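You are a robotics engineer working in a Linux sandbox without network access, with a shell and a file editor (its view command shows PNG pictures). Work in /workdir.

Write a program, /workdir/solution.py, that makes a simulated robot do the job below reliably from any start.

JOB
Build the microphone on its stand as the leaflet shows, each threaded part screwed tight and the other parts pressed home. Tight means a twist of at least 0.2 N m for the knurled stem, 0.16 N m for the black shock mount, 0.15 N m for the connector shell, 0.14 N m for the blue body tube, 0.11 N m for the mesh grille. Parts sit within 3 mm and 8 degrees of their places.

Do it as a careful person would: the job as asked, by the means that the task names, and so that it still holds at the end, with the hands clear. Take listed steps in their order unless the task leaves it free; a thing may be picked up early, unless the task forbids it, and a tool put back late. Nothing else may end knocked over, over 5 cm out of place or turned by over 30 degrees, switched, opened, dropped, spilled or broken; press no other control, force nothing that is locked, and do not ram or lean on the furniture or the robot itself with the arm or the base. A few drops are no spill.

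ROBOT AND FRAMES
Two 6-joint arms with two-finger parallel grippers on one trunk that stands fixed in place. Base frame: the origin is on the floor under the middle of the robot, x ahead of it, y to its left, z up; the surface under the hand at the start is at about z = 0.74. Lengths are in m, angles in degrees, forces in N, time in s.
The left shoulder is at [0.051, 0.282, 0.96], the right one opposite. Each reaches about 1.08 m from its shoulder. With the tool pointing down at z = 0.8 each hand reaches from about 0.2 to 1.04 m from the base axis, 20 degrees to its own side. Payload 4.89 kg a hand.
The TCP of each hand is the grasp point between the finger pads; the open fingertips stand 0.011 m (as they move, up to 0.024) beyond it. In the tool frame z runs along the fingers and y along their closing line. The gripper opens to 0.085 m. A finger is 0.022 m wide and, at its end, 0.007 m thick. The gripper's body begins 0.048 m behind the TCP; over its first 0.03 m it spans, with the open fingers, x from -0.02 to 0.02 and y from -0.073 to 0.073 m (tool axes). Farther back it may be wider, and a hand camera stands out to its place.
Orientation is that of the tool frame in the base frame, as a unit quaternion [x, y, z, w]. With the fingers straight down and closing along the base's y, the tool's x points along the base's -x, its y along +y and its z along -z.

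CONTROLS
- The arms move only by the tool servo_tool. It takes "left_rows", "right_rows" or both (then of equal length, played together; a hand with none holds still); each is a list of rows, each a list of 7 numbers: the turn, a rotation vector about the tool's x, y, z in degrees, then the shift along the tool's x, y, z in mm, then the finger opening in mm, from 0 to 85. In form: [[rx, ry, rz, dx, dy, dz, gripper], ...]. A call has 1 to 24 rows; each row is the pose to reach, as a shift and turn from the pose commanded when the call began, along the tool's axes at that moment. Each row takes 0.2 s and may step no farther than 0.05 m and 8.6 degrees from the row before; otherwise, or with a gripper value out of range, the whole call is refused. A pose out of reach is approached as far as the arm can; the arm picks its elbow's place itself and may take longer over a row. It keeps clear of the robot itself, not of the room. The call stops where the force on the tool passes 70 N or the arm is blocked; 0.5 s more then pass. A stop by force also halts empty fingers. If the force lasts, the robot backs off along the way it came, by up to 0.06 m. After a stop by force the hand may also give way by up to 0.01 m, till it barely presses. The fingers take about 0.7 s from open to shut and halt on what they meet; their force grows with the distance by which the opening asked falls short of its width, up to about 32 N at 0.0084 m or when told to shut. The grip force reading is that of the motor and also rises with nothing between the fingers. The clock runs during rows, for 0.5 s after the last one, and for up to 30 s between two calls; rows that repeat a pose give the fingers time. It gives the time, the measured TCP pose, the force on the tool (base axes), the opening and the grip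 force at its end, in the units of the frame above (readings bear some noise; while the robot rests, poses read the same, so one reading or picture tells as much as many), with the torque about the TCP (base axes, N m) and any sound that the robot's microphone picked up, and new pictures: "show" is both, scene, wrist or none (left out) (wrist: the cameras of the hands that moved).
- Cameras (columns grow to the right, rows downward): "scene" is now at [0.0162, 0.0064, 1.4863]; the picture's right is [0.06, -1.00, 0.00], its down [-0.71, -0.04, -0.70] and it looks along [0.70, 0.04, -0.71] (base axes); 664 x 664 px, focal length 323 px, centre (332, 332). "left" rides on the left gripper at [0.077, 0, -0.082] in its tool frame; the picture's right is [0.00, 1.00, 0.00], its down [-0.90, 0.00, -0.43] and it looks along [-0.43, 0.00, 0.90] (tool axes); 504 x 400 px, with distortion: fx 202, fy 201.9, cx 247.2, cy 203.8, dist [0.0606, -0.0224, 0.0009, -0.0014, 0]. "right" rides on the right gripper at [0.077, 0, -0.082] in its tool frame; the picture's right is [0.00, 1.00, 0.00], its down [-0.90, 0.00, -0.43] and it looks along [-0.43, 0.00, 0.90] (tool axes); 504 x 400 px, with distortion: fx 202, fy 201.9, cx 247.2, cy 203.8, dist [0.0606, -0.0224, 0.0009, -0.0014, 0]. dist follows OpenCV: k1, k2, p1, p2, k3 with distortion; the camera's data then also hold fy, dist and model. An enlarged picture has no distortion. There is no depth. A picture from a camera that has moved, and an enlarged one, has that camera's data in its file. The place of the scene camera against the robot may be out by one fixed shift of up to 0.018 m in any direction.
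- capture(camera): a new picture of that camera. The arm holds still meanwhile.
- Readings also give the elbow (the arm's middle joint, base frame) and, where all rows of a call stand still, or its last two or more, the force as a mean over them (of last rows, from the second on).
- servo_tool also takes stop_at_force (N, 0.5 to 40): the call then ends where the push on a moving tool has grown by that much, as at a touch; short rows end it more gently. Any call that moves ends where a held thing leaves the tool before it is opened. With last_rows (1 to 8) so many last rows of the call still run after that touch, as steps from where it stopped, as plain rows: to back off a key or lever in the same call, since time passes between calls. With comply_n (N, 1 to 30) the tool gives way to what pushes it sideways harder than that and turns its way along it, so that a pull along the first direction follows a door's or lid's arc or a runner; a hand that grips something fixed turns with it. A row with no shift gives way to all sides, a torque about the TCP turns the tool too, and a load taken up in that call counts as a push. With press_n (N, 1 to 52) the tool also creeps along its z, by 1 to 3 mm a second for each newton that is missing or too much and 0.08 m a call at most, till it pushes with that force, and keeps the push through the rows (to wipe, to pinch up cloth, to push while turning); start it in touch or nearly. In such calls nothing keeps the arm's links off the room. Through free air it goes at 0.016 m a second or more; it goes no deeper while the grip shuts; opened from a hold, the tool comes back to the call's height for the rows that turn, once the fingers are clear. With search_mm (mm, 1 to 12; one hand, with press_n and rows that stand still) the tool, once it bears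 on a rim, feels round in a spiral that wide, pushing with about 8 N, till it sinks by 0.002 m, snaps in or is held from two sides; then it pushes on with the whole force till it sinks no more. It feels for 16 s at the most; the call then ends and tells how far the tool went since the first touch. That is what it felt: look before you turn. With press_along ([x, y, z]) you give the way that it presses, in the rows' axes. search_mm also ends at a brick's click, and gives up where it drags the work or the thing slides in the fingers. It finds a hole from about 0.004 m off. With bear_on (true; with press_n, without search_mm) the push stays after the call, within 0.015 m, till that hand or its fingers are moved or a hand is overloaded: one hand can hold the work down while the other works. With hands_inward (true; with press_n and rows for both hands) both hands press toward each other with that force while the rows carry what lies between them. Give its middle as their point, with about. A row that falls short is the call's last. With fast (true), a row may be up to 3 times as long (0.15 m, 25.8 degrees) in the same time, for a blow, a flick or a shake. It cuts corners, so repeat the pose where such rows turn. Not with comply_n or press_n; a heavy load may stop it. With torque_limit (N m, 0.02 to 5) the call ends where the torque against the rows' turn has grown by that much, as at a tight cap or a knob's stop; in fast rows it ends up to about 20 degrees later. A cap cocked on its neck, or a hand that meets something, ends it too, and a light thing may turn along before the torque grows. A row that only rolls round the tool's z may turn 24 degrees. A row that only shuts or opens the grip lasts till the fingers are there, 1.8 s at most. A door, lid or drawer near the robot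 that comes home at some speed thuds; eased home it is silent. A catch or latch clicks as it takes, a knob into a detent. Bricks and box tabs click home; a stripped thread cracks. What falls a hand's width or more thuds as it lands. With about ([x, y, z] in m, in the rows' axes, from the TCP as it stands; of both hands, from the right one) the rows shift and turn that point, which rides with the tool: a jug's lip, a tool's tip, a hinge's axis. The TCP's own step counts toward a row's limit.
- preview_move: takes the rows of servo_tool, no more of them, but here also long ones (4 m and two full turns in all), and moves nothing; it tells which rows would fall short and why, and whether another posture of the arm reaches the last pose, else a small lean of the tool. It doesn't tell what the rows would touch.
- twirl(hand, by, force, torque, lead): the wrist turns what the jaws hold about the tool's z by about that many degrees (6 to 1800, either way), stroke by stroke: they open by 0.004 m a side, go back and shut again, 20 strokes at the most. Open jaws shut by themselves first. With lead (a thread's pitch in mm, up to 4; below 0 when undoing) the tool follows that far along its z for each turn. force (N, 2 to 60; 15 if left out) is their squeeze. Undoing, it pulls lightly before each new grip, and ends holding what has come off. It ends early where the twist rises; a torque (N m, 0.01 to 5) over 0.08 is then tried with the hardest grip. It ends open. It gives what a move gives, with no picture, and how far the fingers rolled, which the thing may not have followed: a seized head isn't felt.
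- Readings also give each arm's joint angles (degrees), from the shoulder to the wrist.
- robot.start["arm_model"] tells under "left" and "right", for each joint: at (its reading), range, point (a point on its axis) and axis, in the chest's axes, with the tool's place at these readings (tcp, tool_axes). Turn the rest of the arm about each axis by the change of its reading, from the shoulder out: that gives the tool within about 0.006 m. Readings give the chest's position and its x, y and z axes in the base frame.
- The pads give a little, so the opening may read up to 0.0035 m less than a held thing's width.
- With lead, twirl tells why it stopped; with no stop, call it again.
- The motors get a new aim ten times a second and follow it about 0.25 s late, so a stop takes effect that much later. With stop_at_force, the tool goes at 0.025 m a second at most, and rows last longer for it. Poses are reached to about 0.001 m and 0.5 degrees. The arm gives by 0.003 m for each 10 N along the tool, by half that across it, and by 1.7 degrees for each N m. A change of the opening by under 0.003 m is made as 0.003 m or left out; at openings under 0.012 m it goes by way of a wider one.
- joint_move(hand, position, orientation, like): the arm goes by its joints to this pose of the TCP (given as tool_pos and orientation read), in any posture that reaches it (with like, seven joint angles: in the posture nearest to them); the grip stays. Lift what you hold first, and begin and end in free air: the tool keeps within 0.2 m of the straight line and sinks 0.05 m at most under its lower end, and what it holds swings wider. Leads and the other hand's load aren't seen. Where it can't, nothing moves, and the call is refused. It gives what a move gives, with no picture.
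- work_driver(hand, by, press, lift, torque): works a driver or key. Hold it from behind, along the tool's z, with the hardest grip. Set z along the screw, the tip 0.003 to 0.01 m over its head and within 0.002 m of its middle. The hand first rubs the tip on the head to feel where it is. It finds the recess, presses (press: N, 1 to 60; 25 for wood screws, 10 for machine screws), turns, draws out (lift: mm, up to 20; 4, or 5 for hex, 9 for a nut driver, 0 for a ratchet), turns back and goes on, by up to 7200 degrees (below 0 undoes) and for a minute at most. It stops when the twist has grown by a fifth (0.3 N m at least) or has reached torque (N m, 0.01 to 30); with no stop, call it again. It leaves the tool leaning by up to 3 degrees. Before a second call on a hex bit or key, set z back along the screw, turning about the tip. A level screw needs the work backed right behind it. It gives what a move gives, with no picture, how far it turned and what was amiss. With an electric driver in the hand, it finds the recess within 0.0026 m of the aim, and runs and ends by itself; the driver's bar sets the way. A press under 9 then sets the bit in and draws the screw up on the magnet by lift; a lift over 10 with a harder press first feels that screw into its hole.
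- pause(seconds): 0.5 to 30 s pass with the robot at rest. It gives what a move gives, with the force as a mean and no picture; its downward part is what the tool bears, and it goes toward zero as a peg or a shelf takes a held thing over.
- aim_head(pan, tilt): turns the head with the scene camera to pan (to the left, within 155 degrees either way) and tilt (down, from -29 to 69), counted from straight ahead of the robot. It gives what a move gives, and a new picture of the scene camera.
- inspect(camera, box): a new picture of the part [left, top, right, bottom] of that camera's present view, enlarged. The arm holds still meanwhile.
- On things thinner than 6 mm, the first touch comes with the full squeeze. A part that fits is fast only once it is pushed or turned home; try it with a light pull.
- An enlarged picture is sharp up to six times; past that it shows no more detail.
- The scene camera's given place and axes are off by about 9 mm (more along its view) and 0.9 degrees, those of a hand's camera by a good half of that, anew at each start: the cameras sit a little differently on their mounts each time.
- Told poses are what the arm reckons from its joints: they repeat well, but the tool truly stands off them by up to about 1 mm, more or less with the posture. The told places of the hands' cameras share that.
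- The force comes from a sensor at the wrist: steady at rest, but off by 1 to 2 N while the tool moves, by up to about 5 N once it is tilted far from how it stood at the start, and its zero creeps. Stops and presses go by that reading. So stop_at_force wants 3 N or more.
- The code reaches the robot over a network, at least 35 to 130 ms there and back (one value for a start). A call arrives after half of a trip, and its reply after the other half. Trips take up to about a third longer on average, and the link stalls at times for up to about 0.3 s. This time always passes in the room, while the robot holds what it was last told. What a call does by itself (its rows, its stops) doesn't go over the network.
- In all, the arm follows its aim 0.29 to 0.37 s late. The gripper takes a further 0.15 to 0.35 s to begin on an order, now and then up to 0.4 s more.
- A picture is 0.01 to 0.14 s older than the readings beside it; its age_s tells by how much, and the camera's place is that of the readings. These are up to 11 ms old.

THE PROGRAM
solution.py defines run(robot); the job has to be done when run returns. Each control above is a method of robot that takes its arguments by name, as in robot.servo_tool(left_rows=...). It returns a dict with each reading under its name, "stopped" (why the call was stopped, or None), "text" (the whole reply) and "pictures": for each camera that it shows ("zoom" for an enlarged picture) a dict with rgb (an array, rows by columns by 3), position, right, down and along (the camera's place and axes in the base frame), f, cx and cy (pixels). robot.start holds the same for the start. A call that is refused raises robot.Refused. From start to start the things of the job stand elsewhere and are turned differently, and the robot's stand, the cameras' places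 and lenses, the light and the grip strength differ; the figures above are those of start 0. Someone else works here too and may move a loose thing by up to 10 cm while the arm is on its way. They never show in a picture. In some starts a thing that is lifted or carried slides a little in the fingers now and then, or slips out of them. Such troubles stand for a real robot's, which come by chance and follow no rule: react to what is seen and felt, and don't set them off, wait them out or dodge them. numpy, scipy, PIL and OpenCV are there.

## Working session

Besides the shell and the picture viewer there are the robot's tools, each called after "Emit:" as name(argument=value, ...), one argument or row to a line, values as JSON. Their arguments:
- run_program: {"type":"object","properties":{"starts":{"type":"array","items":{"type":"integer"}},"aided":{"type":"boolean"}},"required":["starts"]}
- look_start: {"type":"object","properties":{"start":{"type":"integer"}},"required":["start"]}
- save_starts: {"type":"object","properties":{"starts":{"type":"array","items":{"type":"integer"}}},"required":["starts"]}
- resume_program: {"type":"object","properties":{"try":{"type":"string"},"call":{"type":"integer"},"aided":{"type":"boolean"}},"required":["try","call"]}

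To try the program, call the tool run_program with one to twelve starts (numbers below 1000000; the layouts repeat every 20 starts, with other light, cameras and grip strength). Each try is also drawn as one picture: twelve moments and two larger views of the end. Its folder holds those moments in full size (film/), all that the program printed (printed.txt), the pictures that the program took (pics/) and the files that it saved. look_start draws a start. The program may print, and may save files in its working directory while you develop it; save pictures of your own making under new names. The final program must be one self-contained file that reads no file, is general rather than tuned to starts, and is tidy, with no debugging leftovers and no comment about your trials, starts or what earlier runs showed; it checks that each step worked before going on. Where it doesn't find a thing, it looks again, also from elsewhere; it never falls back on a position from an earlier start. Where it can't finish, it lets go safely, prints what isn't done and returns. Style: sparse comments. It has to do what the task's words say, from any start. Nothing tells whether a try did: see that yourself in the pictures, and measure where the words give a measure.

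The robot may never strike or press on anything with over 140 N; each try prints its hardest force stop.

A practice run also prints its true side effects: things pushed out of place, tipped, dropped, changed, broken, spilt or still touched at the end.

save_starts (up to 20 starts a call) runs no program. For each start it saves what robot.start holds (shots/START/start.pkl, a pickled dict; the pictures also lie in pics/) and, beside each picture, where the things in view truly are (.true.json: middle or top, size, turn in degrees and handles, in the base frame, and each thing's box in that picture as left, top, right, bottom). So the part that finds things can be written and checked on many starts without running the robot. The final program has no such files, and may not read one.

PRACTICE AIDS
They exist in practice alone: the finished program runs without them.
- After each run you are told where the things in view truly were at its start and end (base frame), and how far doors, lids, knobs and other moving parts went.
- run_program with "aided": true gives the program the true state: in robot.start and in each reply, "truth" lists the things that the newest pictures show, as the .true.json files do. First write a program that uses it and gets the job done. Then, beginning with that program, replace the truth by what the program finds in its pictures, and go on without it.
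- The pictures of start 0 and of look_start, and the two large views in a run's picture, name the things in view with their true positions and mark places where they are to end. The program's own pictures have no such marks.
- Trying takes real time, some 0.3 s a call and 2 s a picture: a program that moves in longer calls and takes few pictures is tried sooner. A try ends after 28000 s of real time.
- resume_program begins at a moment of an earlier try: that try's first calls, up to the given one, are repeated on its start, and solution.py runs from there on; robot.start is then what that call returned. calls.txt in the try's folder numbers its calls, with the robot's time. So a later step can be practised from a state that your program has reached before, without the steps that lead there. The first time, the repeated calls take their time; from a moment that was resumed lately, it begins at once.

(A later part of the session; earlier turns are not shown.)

Emit:
run_program(
  starts=[18],
  aided=true,
)

```text
start 18: the program ran to its end; ended at 1098 s after 479 calls; force stops 0; side effects: none; picture: runs/040_start18/film.png
truly, at the start (base frame, m): heavy round stand foot middle [0.584, -0.002, 0.772], turned -90.0 degrees; red rubber damper middle [0.401, -0.035, 0.757], turned 9.0 degrees; knurled stem middle [0.562, 0.279, 0.765], turned -149.0 degrees; black shock mount middle [0.478, 0.254, 0.767], turned -167.0 degrees; connector shell middle [0.496, 0.352, 0.774], turned 5.0 degrees; copper output transformer middle [0.61, 0.348, 0.764], turned 25.0 degrees; green circuit board middle [0.425, -0.35, 0.757], turned -72.0 degrees; blue body tube middle [0.578, -0.161, 0.776], turned 96.0 degrees; cream capsule deck middle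 [0.719, -0.333, 0.766], turned -37.0 degrees; gold microphone capsule middle [0.58, -0.308, 0.758], turned 107.0 degrees; mesh grille middle [0.632, -0.365, 0.777], turned -175.0 degrees; pop screen middle [0.467, -0.301, 0.878], turned -90.0 degrees; microphone work board middle [0.659, -0.002, 0.754], turned -90.0 degrees; microphone leaflet middle [0.82, -0.003, 0.885], turned -90.0 degrees
truly, at the end (base frame, m): heavy round stand foot middle [0.584, -0.002, 0.772], turned -90.0 degrees; red rubber damper middle [0.583, -0.001, 0.777], turned 25.0 degrees; knurled stem middle [0.584, -0.002, 0.801], turned 33.0 degrees; black shock mount middle [0.584, -0.002, 0.826], turned -152.0 degrees; connector shell middle [0.496, 0.352, 0.774], turned 5.0 degrees; copper output transformer middle [0.61, 0.348, 0.764], turned 25.0 degrees; green circuit board middle [0.424, -0.35, 0.757], turned -73.0 degrees; blue body tube middle [0.583, -0.161, 0.775], turned 4.0 degrees; cream capsule deck middle [0.719, -0.333, 0.766], turned -37.0 degrees; gold microphone capsule middle [0.58, -0.308, 0.758], turned 108.0 degrees; mesh grille middle [0.658, -0.263, 0.777], turned -82.0 degrees; pop screen middle [0.467, -0.301, 0.878], turned -90.0 degrees; microphone work board middle [0.659, -0.002, 0.754], turned -90.0 degrees; microphone leaflet middle [0.82, -0.003, 0.885], turned -90.0 degrees
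 1.0] tz -0.25 j6 -27.6 w25.7
 370   814   . servo {'torque_limit': 0.27}  stopped in row 3 ( z60.1 F [0.9, -0.7, 0.9] tz -0.24 j6 -27.2 w25.7
 380   829  upright stem m[0.59 0.61] err [ 0.77  0.84 -1.24] tilt 0/0 over seat [ 0.24 -1.24]
stem: it sits 0.2 mm beside and -1.2 mm above its place
 388   834  surveyed; missing []
 395   850  stack right m[0.72 0.62] err [1.02 1.07] yaw -0.2
 402   861  upright stem m[0.51 0.64] err [ 0.85  0.86 -1.45] tilt 1/0 over seat [ 0.2  -1.45]
 408   870  took stem w25.7 f 37.9 hold off plan [-0.36 -0.   -0.39]
 410   883   . twirl  ['fingers rolled: 1.0'] the twist at the w z59.0 F [0.9, -0.5, 0.9] tz 0.01 j6 3.0 w39.3
 413   892   . servo {'torque_limit': 0.27}   z59.0 F [-1.4, -1.9, 1.6] tz 0.21 j6 13.1 w25.7
 414   898   . servo {'torque_limit': 0.27}   z58.9 F [1.0, -1.1, 0.8] tz 0.35 j6 28.9 w25.7
 415   902   . servo {'torque_limit': 0.27}   z58.8 F [0.6, 0.8, 1.1] tz 0.13 j6 45.2 w25.7
 416   906   . servo {'torque_limit': 0.27}  stopped in row 11  z58.8 F [0.8, -0.8, 0.9] tz -0.21 j6 54.5 w25.7
 417   908   . servo {'torque_limit': 0.27}  stopped in row 4 ( z58.8 F [1.8, -0.6, 2.0] tz -0.26 j6 55.4 w25.7
 418   909   . servo {'torque_limit': 0.27}  stopped in row 4 ( z58.7 F [1.7, -1.3, 0.8] tz -0.23 j6 55.8 w25.7
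 428   924  upright stem m[0.64 0.63] err [ 0.67  1.2  -1.09] tilt 1/0 over seat [ 0.55 -1.09]
 428   924  ===== mount cpu 71
 436   942  stack left m[0.55 0.53] err [-0.02  0.44] yaw -0.1
 443   955  sight left mount m[0.43 0.51] [0.99 1.  ] err [ 0.87 -0.29  0.2 ] tilt 0/0
 449   964  took mount w53.5 f 32.5 hold off plan [-0.    0.    0.79]
 453   971  hold m[0.43] seen-before [-0.33  0.    0.36] [ 0.   -0.85  0.  ]  err [ 0.36 -0.92 -0.  ] tilt 0/0
 460   982    hop [-0.39 -0.26 -5.  ]  [-1.2 -0.3 -0.8]
 463  1035   . twirl  ['fingers rolled: 720.0']  z101.1 F [-1.0, -0.3, -0.2] tz 0.0 j6 -18.3 w67.7
 464  1071   . twirl  ['fingers rolled: 334.0'] the twist at the w z100.5 F [-0.3, -0.7, -0.6] tz 0.02 j6 -3.0 w66.7
 467  1079   . servo {'torque_limit': 0.3}  stopped in row 15  z100.8 F [-0.4, -0.4, -0.4] tz -0.07 j6 -31.1 w54.8
 468  1081   . servo {'torque_limit': 0.3}  stopped in row 3 ( z100.8 F [-0.9, -0.1, -0.7] tz -0.13 j6 -32.3 w54.8
 469  1082   . servo {'torque_limit': 0.3}  stopped in row 4 ( z100.8 F [-1.0, 0.0, -0.5] tz -0.29 j6 -33.7 w54.8
 479  1098  upright mount m[0.51 0.47] err [ 0.13  0.35 -0.23] tilt 0/0 over seat [0.16 0.57]
 479  1098  ===== shell cpu 73
 479  1098  end cpu 73
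```

```bash
cd /workdir; cut -c1-170 runs/040*/printed.txt | head -150 | grep -v "torque_limit" | head -95
```

```text
  34    58  calibrated left [-2.43  3.26 -0.52] [0.57 0.62 0.05] m[0.82 0.78 0.59 0.59 0.88 0.75] err [0.23 0.35] yaw -0.0 mat [ 94.91 118.85 137.73]
  60   115  calibrated right [-0.85 -2.17 -3.14] [-0.23 -0.33  0.2 ] m[0.82 0.77 0.48 0.59 0.71 0.84] err [0.82 0.88] yaw -0.5 mat [116.78 141.15 157.12]
  60   115  sweep for ['grille']
  63   133     stem err [ 104.5  -644.33   -0.  ] tilt 90/90
  63   133  surveyed; missing []
  63   133  ===== damper cpu 30
  70   148  stack right m[0.57 0.64] err [0.98 0.89] yaw -0.5
  77   160  sight right damper m[0.85 0.64] [1.59 1.62] err [ 1.45  1.22 -0.4 ] tilt 0/0
  83   170  took damper w38.3 f 22.1 hold off plan [-0.34  0.   -0.14]
  87   176  hold m[0.51] seen-before [-2.16  0.    2.23] [-0.   -1.55 -0.  ] TAKEN err [ 2.9   0.17 -1.63] tilt 2/0
  94   187    hop [-0.17  0.38 -1.59] S [ 0.7 -0.5  0.6]
  95   189   . servo {'press_n': 8.0}   z65.5 F [-0.9, -1.7, 7.0] tz 0.0 j6 42.7 w38.9
  97   191    hop [-0.85  0.13 -1.38] S [ 0.8 -0.8  1.4]
  98   193   . servo {'press_n': 8.2}   z65.7 F [-0.8, -1.8, 7.6] tz -0.01 j6 42.5 w38.9
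 100   200    hop [ 0.32 -0.74 -8.09]  [ 0.2 -0.5  1.1]
 102   206   . servo {'press_n': 14}   z44.2 F [-2.6, -1.7, 12.4] tz -0.01 j6 42.2 w41.3
 112   222  upright damper m[0.75 0.79] err [0.93 0.1  0.05] tilt 1/0 over seat [ 1.04 -0.05]
 112   222  ===== stem cpu 31
 119   239  sight right grille m[0.65 0.62] [1.2  1.24] err [1.06 0.32 0.25] tilt 90/90
 119   239  shift grille right cost 4.2 lean 10->10 tilt 90 w50 to [ 0.69 -0.26]
 125   255  took grille w48.8 f 32.4 hold off plan [0.79 0.01 0.93]
 129   261  hold m[0.61] seen-before [ 0.99  0.   -0.42] [ 0.   -0.47 -0.  ]  err [1.11 0.43 0.55] tilt 90/90
 143   285  !! in sight the stem is not where it was
stem: the stem is not where it was
 152   294     tube err [ 4.64  0.21 -0.1 ] tilt 90/90
 152   294  surveyed; missing []
 159   313  sight left stem m[0.57 0.62] [1.11 1.14] err [-0.05 -0.05 -0.  ] tilt 90/90
 159   313  shift stem left cost 3.0 lean 40->50 tilt 0 w26 to [0.58 0.28]
 165   326  took stem w25.7 f 37.4 hold off plan [ 0.38  0.   -0.17]
 170   336  hold m[0.76] seen-before [-2.43  0.   13.85] [-0.   13.37  0.  ] TAKEN err [  0.17  -5.11 -10.98] tilt 13/1
 183   360  stack left m[0.7  0.57] err [-0.27  0.5 ] yaw 0.3
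 190   372  sight left stem m[0.47 0.53] [0.73 0.82] err [ 0.59 -0.24 -0.  ] tilt 0/0
 196   381  took stem w26.1 f 37.9 hold off plan [0.26 0.   0.26]
 200   388  hold m[0.59] seen-before [-3.12  0.    4.54] [-0.    3.23  0.  ] TAKEN err [ 4.18  0.3  -4.58] tilt 3/0
 207   400    hop [-0.01 -0.12 -4.81] S [-1.1  0.2  0.2]
 210   424   . twirl  ['fingers rolled: 180.0'] the grip shut on n z68.8 F [-0.9, -0.3, -0.3] tz 0.0 j6 28.1 w0.0
 211   426   . twirl  ['fingers rolled: 0.0'] the jaws are shut, z68.9 F [-0.8, -0.5, -0.3] tz -0.01 j6 28.1 w0.0
stem: the thread did not get tight
 235   478     tube err [-5.36  0.21  0.9 ] tilt 90/90
 235   478  surveyed; missing []
 243   497  sight right stem m[0.43 0.42] [0.73 0.78] err [ 1.14  0.   -0.  ] tilt 90/90
 243   497  shift stem right cost 5.2 lean 10->10 tilt 90 w38 to [0.47 0.09]
 249   509  took stem w38.0 f 38.3 hold off plan [ 0.29 -0.    0.02]
 253   516  hold m[0.71] seen-before [-3.7  -0.    5.44] [-0.   -0.01  0.  ] TAKEN err [ 4.58 -2.57 -4.16] tilt 90/90
 267   545  sight left stem m[0.44 0.53] [0.91 0.95] err [-0.19 -0.55 -0.  ] tilt 90/90
 267   545  shift stem left cost 2.9 lean 40->50 tilt 0 w26 to [0.46 0.08]
 273   557  took stem w25.7 f 36.1 hold off plan [ 0.16 -0.03  0.3 ]
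 278   566  hold m[0.68] seen-before [-2.3   0.    8.73] [0.   6.23 0.  ] TAKEN err [-2.67 -1.04 -6.77] tilt 6/0
 291   588  stack left m[0.75 0.55] err [-0.27  0.74] yaw 0.3
 298   600  sight left stem m[0.64 0.54] [0.97 1.02] err [ 1.04  0.42 -0.  ] tilt 0/0
 304   609  took stem w26.1 f 37.6 hold off plan [ 0.45 -0.    0.05]
 308   615  hold m[0.58] seen-before [-2.19 -0.    4.09] [-0.    2.86  0.  ] TAKEN err [ 3.81 -0.78 -4.2 ] tilt 3/0
 315   626    hop [ 0.07  0.   -4.14]  [-0.2  0.  -0.5]
 318   680   . twirl  ['fingers rolled: 720.0']  z71.8 F [-0.9, 0.4, -0.1] tz 0.0 j6 12.4 w39.6
 319   718   . twirl  ['fingers rolled: 467.0'] the twist at the w z70.7 F [-1.2, 0.1, -0.2] tz 0.0 j6 -74.5 w38.9
 335   753  upright stem m[0.63 0.63] err [ 0.11  0.11 -1.3 ] tilt 1/0 over seat [ 0.99 -1.3 ]
stem: it sits 1.0 mm beside and -1.3 mm above its place
 343   757  surveyed; missing []
 350   774  stack right m[0.57 0.58] err [0.52 0.85] yaw -0.4
 357   785  upright stem m[0.62 0.58] err [ 0.69  0.81 -1.24] tilt 0/0 over seat [ 0.18 -1.24]
 363   794  took stem w25.7 f 35.2 hold off plan [ 0.67 -0.    0.1 ]
 365   807   . twirl  ['fingers rolled: 0.0'] the twist at the w z60.0 F [1.2, -0.9, 0.3] tz 0.0 j6 -32.4 w38.3
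 380   829  upright stem m[0.59 0.61] err [ 0.77  0.84 -1.24] tilt 0/0 over seat [ 0.24 -1.24]
stem: it sits 0.2 mm beside and -1.2 mm above its place
 388   834  surveyed; missing []
 395   850  stack right m[0.72 0.62] err [1.02 1.07] yaw -0.2
 402   861  upright stem m[0.51 0.64] err [ 0.85  0.86 -1.45] tilt 1/0 over seat [ 0.2  -1.45]
 408   870  took stem w25.7 f 37.9 hold off plan [-0.36 -0.   -0.39]
 410   883   . twirl  ['fingers rolled: 1.0'] the twist at the w z59.0 F [0.9, -0.5, 0.9] tz 0.01 j6 3.0 w39.3
 428   924  upright stem m[0.64 0.63] err [ 0.67  1.2  -1.09] tilt 1/0 over seat [ 0.55 -1.09]
 428   924  ===== mount cpu 71
 436   942  stack left m[0.55 0.53] err [-0.02  0.44] yaw -0.1
 443   955  sight left mount m[0.43 0.51] [0.99 1.  ] err [ 0.87 -0.29  0.2 ] tilt 0/0
 449   964  took mount w53.5 f 32.5 hold off plan [-0.    0.    0.79]
 453   971  hold m[0.43] seen-before [-0.33  0.    0.36] [ 0.   -0.85  0.  ]  err [ 0.36 -0.92 -0.  ] tilt 0/0
 460   982    hop [-0.39 -0.26 -5.  ]  [-1.2 -0.3 -0.8]
 463  1035   . twirl  ['fingers rolled: 720.0']  z101.1 F [-1.0, -0.3, -0.2] tz 0.0 j6 -18.3 w67.7
 464  1071   . twirl  ['fingers rolled: 334.0'] the twist at the w z100.5 F [-0.3, -0.7, -0.6] tz 0.02 j6 -3.0 w66.7
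 479  1098  upright mount m[0.51 0.47] err [ 0.13  0.35 -0.23] tilt 0/0 over seat [0.16 0.57]
 479  1098  ===== shell cpu 73
 479  1098  end cpu 73
```

```bash
cd /workdir; ls; wc -l src/*.py dev/*.py
```

```text
build.py
data
dev
old
pics
runs
shots
solution.py
src
start0
   122 src/a_geom.py
   122 src/b_arm.py
   124 src/c_shapes.py
    61 src/d_parts.py
   281 src/e_vision.py
   209 src/f_hand.py
   302 src/g_world.py
   130 src/h_plan.py
   324 src/i_job.py
    50 dev/ba.py
    66 dev/base.py
    35 dev/collect.py
    42 dev/dims.py
   165 dev/exp.py
  1691 dev/full.py
    38 dev/mock.py
    18 dev/mont.py
    11 dev/t_bench.py
    21 dev/t_close.py
    20 dev/t_crop.py
    15 dev/t_dbg.py
    13 dev/t_ends.py
    28 dev/t_find.py
    32 dev/t_parts.py
    17 dev/tiles.py
    30 dev/vt.py
    89 dev/wrap.py
  4056 total
```

```bash
cd /workdir; cat src/a_geom.py src/b_arm.py src/c_shapes.py
```

```text
"""Builds the studio microphone on its stand, step by step as its leaflet shows."""
from collections import namedtuple
from functools import cached_property

import cv2
import numpy as np
from scipy import ndimage
from scipy.spatial.transform import Rotation

MM = 0.001
EX, EY, EZ = np.eye(3)
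DOWN = np.diag([-1.0, 1.0, -1.0])


class Trouble(Exception):
    """A step went wrong and may be tried again."""


# ---------------------------------------------------------------- geometry

def unit(v):
    v = np.asarray(v, float)
    return v / np.maximum(np.linalg.norm(v, axis=-1, keepdims=True), 1e-12)


def norm(v):
    return np.linalg.norm(v, axis=-1)


def turn(axis, degrees):
    return Rotation.from_rotvec(np.multiply.outer(np.radians(degrees), axis)).as_matrix()


def rotvec(R):
    return Rotation.from_matrix(R).as_rotvec(degrees=True)


def wrap(degrees, period=360.0):
    return (degrees + period / 2) % period - period / 2


def heading(v):
    return np.degrees(np.arctan2(v[..., 1], v[..., 0]))


def angle_between(a, b):
    return np.degrees(np.arccos(np.clip(np.sum(unit(a) * unit(b), axis=-1), -1, 1)))


def pose(p=(0, 0, 0), R=np.eye(3)):
    p, R = np.asarray(p, float), np.asarray(R, float)
    T = np.zeros(np.broadcast_shapes(p.shape[:-1], R.shape[:-2]) + (4, 4))
    T[..., :3, :3], T[..., :3, 3], T[..., 3, 3] = R, p, 1
    return T


def pos(T):
    return T[..., :3, 3]


def rot(T):
    return T[..., :3, :3]


def axis_of(T, i=2):
    return T[..., :3, i]


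def inv(T):
    Rt = np.swapaxes(rot(T), -1, -2)
    return pose(-(Rt @ pos(T)[..., None])[..., 0], Rt)


def apply(T, points):
    return points @ np.swapaxes(rot(T), -1, -2) + pos(T)[..., None, :]


def shifted(T, by):
    return pose(pos(T) + by, rot(T))


def twist(x):
    """The pose for a shift x[:3] and a rotation vector x[3:], in radians."""
    return pose(x[:3], Rotation.from_rotvec(x[3:]).as_matrix())


def swing(a, b):
    """The least rotation that takes direction a to direction b."""
    n = np.cross(a, b)
    if norm(n) < 1e-9:
        n = np.cross(a, EX if abs(unit(a)[0]) < 0.9 else EY)
    return turn(unit(n), angle_between(a, b))


def between(A, B, n):
    """n poses on the straight way from A to B, the last one being B."""
    s = np.arange(1, n + 1)[:, None] / n
    w = np.radians(rotvec(rot(A).T @ rot(B)))
    return pose(pos(A) + s * (pos(B) - pos(A)), rot(A) @ Rotation.from_rotvec(s * w).as_matrix())


def gap(A, B):
    """Distance and angle between poses."""
    trace = np.sum(rot(A) * rot(B), axis=(-1, -2))
    return norm(pos(A) - pos(B)), np.degrees(np.arccos(np.clip((trace - 1) / 2, -1, 1)))


class Solid:
    """An obstacle: a box (three half sizes) or a cylinder along its z (radius, half height)."""

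    def __init__(self, T, half):
        self.T, self.half = T, np.asarray(half, float)

    def distance(self, points):
        q = np.abs((points - pos(self.T)) @ rot(self.T))
        if len(self.half) == 2:
            q = np.stack([np.hypot(q[..., 0], q[..., 1]), q[..., 2]], axis=-1)
        q = q - self.half
        return norm(np.maximum(q, 0)) + np.minimum(q.max(axis=-1), 0)

    def at(self, T):
        return Solid(T @ self.T, self.half)
# ---------------------------------------------------------------- the robot's body

CAMERA = pose([0.077, 0, -0.082], turn(EY, -25.45) @ turn(EZ, 90))
WIDEST = 0.085
PARKED = np.array([0.38, 0.4, 1.33])
HAND_OUTLINE = np.array([(0, 0, 0, 30), (0, 40, -5, 28), (0, -40, -5, 28), (0, 45, -60, 42), (0, -45, -60, 42),
                         (0, 0, -105, 62), (0, 0, -170, 48), (82, 0, -101, 28)]) * MM


def fingertip(opening):
    """How far the fingertips stand beyond the TCP."""
    return np.sqrt(0.057 ** 2 - (opening / 2 - 0.0058) ** 2) - 0.0327


def ball_row(a, b, radius, count):
    return [(*(np.array(a) + s * np.subtract(b, a)), radius) for s in np.linspace(0, 1, count)]


def finger_corners(opening):
    return np.array([(x, side * (opening / 2 + y), fingertip(opening))
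                     for x in (-11 * MM, 11 * MM) for y in (0, 7.5 * MM) for side in (-1, 1)])


def finger_pieces(opening):
    half, tip = opening / 2 / MM, fingertip(opening) / MM
    return [Box("black", (26, 18, 70), (0, side * (half + 8), tip - 34)) for side in (-1, 1)]


def finger_balls(opening):
    half, tip, balls = opening / 2 / MM, fingertip(opening) / MM, []
    for side in (-1, 1):
        for x in (-7.5, 0, 7.5):
            balls += ball_row((x, side * (half + 3.7), tip - 3.7), (x, side * (half + 3.7), tip - 34), 3.7, 6)
        for x in (-3.5, 3.5):
            balls += ball_row((x, side * (half + 9), tip - 11), (x, side * (half + 9), tip - 34), 5, 4)
    return np.array(balls) * MM


def hand_balls(opening):
    half, tip, balls = opening / 2 / MM, fingertip(opening) / MM, []
    for side in (-1, 1):
        for x in (-7, 7):
            balls += ball_row((x, side * (half + 8), tip - 45), (x, side * (half + 22), tip - 51), 10, 2)
            balls += ball_row((x, side * (half + 22), tip - 51), (x, side * 61, -80), 11, 4)[1:]
        for x in (-10, 10):
            balls += ball_row((x, side * (half + 7), tip - 48), (x, side * 14, -78), 10, 4)
        balls += ball_row((0, side * 12, -68), (0, side * 22, -88), 22, 2)
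    balls += ball_row((0, 0, -128), (0, 0, -190), 43, 4)
    balls += [(82, 0, -101, 26), (55, 0, -113, 14), (-42, 0, -97, 22), (-42, 0, -112, 22)]
    return np.array(balls) * MM


class Chain:
    """Kinematics of one arm with its elbow up; the right arm is the mirror image of the left."""

    def __init__(self, model, chest):
        point, axis = np.array(model["point"]), np.array(model["axis"])
        self.mirror = np.array([1, np.sign(point[0, 1]), 1])
        self.base = (point[0] + chest) * self.mirror
        self.limits = np.delete(np.array(model["range"]), 2, axis=0)
        across = axis[1]
        flat = lambda v: norm(v - across * (v @ across))
        self.upper, self.fore = flat(point[3] - point[1]), flat(point[4] - point[3])
        self.offset = abs((point[5] - point[0]) @ across)
        self.link = abs((point[6] - point[5]) @ axis[5])
        self.tool = abs((np.array(model["tcp"]) - point[5]) @ axis[6])

    def inverse(self, T):
        """Joint angles for poses, and how far they stay from limits and singularities, in degrees."""
        x, z = axis_of(T, 0) * self.mirror, axis_of(T) * self.mirror
        w = pos(T) * self.mirror - self.tool * z - self.base
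        r = np.maximum(norm(w[..., :2]), self.offset + 1e-6)
        pan = np.arctan2(w[..., 1], w[..., 0]) + np.arcsin(self.offset / r)
        e, n = self._plane(pan)
        dip = np.arctan2(-np.sum(z * e, -1), -z[..., 2])
        link = e * np.cos(dip)[..., None] - EZ * np.sin(dip)[..., None]
        w = w - self.link * link
        out, up = np.sum(w * e, -1), w[..., 2]
        bend = (out ** 2 + up ** 2 - self.upper ** 2 - self.fore ** 2) / (2 * self.upper * self.fore)
        elbow = np.arccos(np.clip(bend, -1, 1))
        lift = np.arctan2(out, up) - np.arctan2(self.fore * np.sin(elbow), self.upper + self.fore * np.cos(elbow))
        q = np.degrees(np.stack([
            -pan, lift, elbow, lift + elbow - dip, np.arccos(np.clip(-np.sum(z * n, -1), -1, 1)),
            np.arctan2(np.sum(x * np.cross(z, link), -1), -np.sum(x * link, -1))], axis=-1))
        slack = np.minimum(q - self.limits[:, 0], self.limits[:, 1] - q).min(axis=-1)
        for room in (q[..., 2] - 12, 152 - q[..., 2], q[..., 4] - 10, 145 - q[..., 4], (r - 0.2) * 500):
            slack = np.minimum(slack, room)
        return q, slack

    @staticmethod
    def _plane(pan):
        c, s, o = np.cos(pan), np.sin(pan), np.zeros_like(pan)
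        return np.stack([c, s, o], -1), np.stack([-s, c, o], -1)

    def _joints(self, q):
        a = np.radians(q)[..., None]
        e, n = self._plane(-a[..., 0, 0])
        lift, fore = a[..., 1, :], a[..., 1, :] + a[..., 2, :]
        dip = fore - a[..., 3, :]
        elbow = self.base + self.upper * (e * np.sin(lift) + EZ * np.cos(lift))
        wrist = elbow + self.fore * (e * np.sin(fore) + EZ * np.cos(fore))
        link = e * np.cos(dip) - EZ * np.sin(dip)
        z = -(e * np.sin(dip) + EZ * np.cos(dip)) * np.sin(a[..., 4, :]) - n * np.cos(a[..., 4, :])
        x = -link * np.cos(a[..., 5, :]) + np.cross(z, link) * np.sin(a[..., 5, :])
        return n, elbow, wrist, link, z, x

    def forward(self, q):
        n, _, wrist, link, z, x = self._joints(q)
        p = wrist - self.offset * n + self.link * link + self.tool * z
        x, z = x * self.mirror, z * self.mirror
        return pose(p * self.mirror, np.stack([x, np.cross(z, x), z], axis=-1))

    def balls(self, q):
        """Centres and radii of balls that cover the arm's links."""
        n, elbow, wrist, link, z, _ = self._joints(q)
        corner = wrist - self.offset * n
        head = corner + self.link * link
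        rods = [(self.base - 0.138 * n, elbow - 0.138 * n, 0.07, 7), (elbow - 0.16 * n, elbow, 0.07, 3),
                (elbow, wrist, 0.052, 11), (wrist + 0.025 * n, corner, 0.054, 5),
                (corner - 0.025 * link, head, 0.052, 4), (head - 0.025 * z, head + 0.04 * z, 0.052, 3)]
        centres = [a + s * (b - a) for a, b, _, count in rods for s in np.linspace(0, 1, count)]
        return np.stack(centres, axis=-2) * self.mirror, np.repeat([r[2] for r in rods], [r[3] for r in rods])
# ---------------------------------------------------------------- what things look like

class Lathe:
    """A turned piece, given by the diameters and heights of its profile in mm."""

    def __init__(self, colour, *profile, T=np.eye(4)):
        self.colour, self.T = colour, T
        self.r, self.z = (np.array(profile, float) * [0.5 * MM, MM]).T
        self.flat = np.diff(self.z) == 0
        self.slope = np.diff(self.r) / np.where(self.flat, 1, np.diff(self.z))
        self.middle = np.array([0, 0, (self.z.min() + self.z.max()) / 2])
        self.reach = np.hypot(self.r.max(), np.ptp(self.z) / 2)

    def hit(self, eye, rays):
        """The multiple of each ray at which it first meets the piece."""
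        r0, r1, z0, z1, k = self.r[:-1], self.r[1:], self.z[:-1], self.z[1:], self.slope
        dz, dd, de = rays[:, 2:], np.sum(rays[:, :2] ** 2, 1, keepdims=True), rays[:, :2] @ eye[:2, None]
        a, b = r0 + k * (eye[2] - z0), k * dz
        A, B, C = dd - b * b, de - a * b, eye[:2] @ eye[:2] - a * a
        with np.errstate(all="ignore"):
            t = (z0 - eye[2]) / dz
            rho = np.sqrt(eye[:2] @ eye[:2] + 2 * t * de + t * t * dd)
            best = np.where(self.flat & (t > 0) & ((rho - r0) * (rho - r1) <= 0), t, np.inf)
            for sign in (-1, 1):
                t = (-B + sign * np.sqrt(B * B - A * C)) / A
                z = eye[2] + t * dz
                best = np.where(~self.flat & (t > 0) & (t < best) & ((z - z0) * (z - z1) <= 0), t, best)
        return best.min(axis=1)

    def edges(self, eye, spacing):
        """Points on the rims and the outline, with the direction of the edge at each."""
        out = []
        for r, z in sorted(set(zip(self.r, self.z))):
            n = max(8, int(2 * np.pi * r / spacing))
            ring = turn(EZ, np.arange(n) * 360 / n)
            if r > 0:
                out.append(np.hstack([ring[:, :, 0] * r + EZ * z, ring[:, :, 1]]))
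        for i in np.flatnonzero(~self.flat):
            c = (self.r[i] + self.slope[i] * (eye[2] - self.z[i])) / max(norm(eye[:2]), 1e-9)
            for sign in (-1, 1) if abs(c) < 1 else ():
                way = turn(EZ, heading(eye) + sign * np.degrees(np.arccos(c)))[:, 0]
                out.append(segment(*(way * self.r[j] + EZ * self.z[j] for j in (i, i + 1)), spacing))
        return np.vstack(out)

    def solids(self):
        rims = [(self.r[i:i + 2].max(), *self.z[i:i + 2]) for i in np.flatnonzero(np.diff(self.z) > 0)]
        return [Solid(pose([0, 0, (low + high) / 2]), [r, (high - low) / 2])
                for r, low, high in rims or [(self.r.max(), self.z[0] - MM, self.z[0] + MM)]]

    def hull(self):
        ring = turn(EZ, np.arange(0, 360, 15))[:, :, 0]
        return (ring[:, None] * self.r[:, None] + EZ * self.z[:, None]).reshape(-1, 3)


class Box:
    """A block, given by its size and its middle in mm."""

    def __init__(self, colour, size, middle=(0, 0, 0), T=np.eye(4)):
        self.colour, self.T = colour, T
        self.half, self.middle = np.array(size) * MM / 2, np.array(middle) * MM
        self.reach = norm(self.half)

    def hit(self, eye, rays):
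        with np.errstate(all="ignore"):
            a, b = ((self.middle + sign * self.half - eye) / rays for sign in (-1, 1))
        near, far = np.minimum(a, b).max(axis=1), np.maximum(a, b).min(axis=1)
        return np.where((near <= far) & (near > 0), near, np.inf)

    def edges(self, eye, spacing):
        corners = self.hull()
        return np.vstack([segment(corners[i], corners[i | bit], spacing)
                          for i in range(8) for bit in (1, 2, 4) if not i & bit])

    def solids(self):
        return [Solid(pose(self.middle), self.half)]

    def hull(self):
        return self.middle + self.half * [(x, y, z) for x in (-1, 1) for y in (-1, 1) for z in (-1, 1)]


class Line:
    """An upright line on a cylinder, given by its diameter, bearing and ends in mm."""

    def __init__(self, diameter, bearing, *heights):
        self.ends = [turn(EZ, bearing) @ [diameter / 2 * MM, 0, z * MM] for z in heights]

    def edges(self, eye, spacing):
        return segment(*self.ends, spacing)


def segment(a, b, spacing):
    n = int(norm(b - a) / spacing + 0.3)
    s = (np.arange(n)[:, None] + 0.5) / max(n, 1)
    return np.hstack([a + s * (b - a), np.tile(unit(b - a), (n, 1))])


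def rod(colour, diameter, bottom, top, x=0, y=0):
    return Lathe(colour, (0, bottom), (diameter, bottom), (diameter, top), (0, top), T=pose([x * MM, y * MM, 0]))


def facing(z):
    """The frame of a disc that stands on edge at a height in mm, with its faces along y."""
    return pose([0, 0, z * MM], turn(EX, -90))


def slotted(colour, size, slot, middle):
    """Four walls round an upright slot."""
    (a, b, h), (c, d), (x, y, z) = size, slot, middle
    return ([Box(colour, (a, (b - d) / 2, h), (x, y + s * (b + d) / 4, z)) for s in (-1, 1)]
            + [Box(colour, ((a - c) / 2, d, h), (x + s * (a + c) / 4, y, z)) for s in (-1, 1)])


def first_hit(placed, eye, rays):
    """For rays from an eye, the multiple at which each first meets one of the placed pieces, and which."""
    best, which = np.full(len(rays), np.inf), np.full(len(rays), -1)
    ways = unit(rays)
    for i, (piece, T) in enumerate(placed):
        to = pos(T) + rot(T) @ piece.middle - eye
        near = np.flatnonzero(to @ to - (ways @ to) ** 2 < piece.reach ** 2)
        if len(near):
            t = piece.hit((eye - pos(T)) @ rot(T), rays[near] @ rot(T))
            which[near[t < best[near]]] = i
            best[near] = np.minimum(best[near], t)
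    return best, which
```

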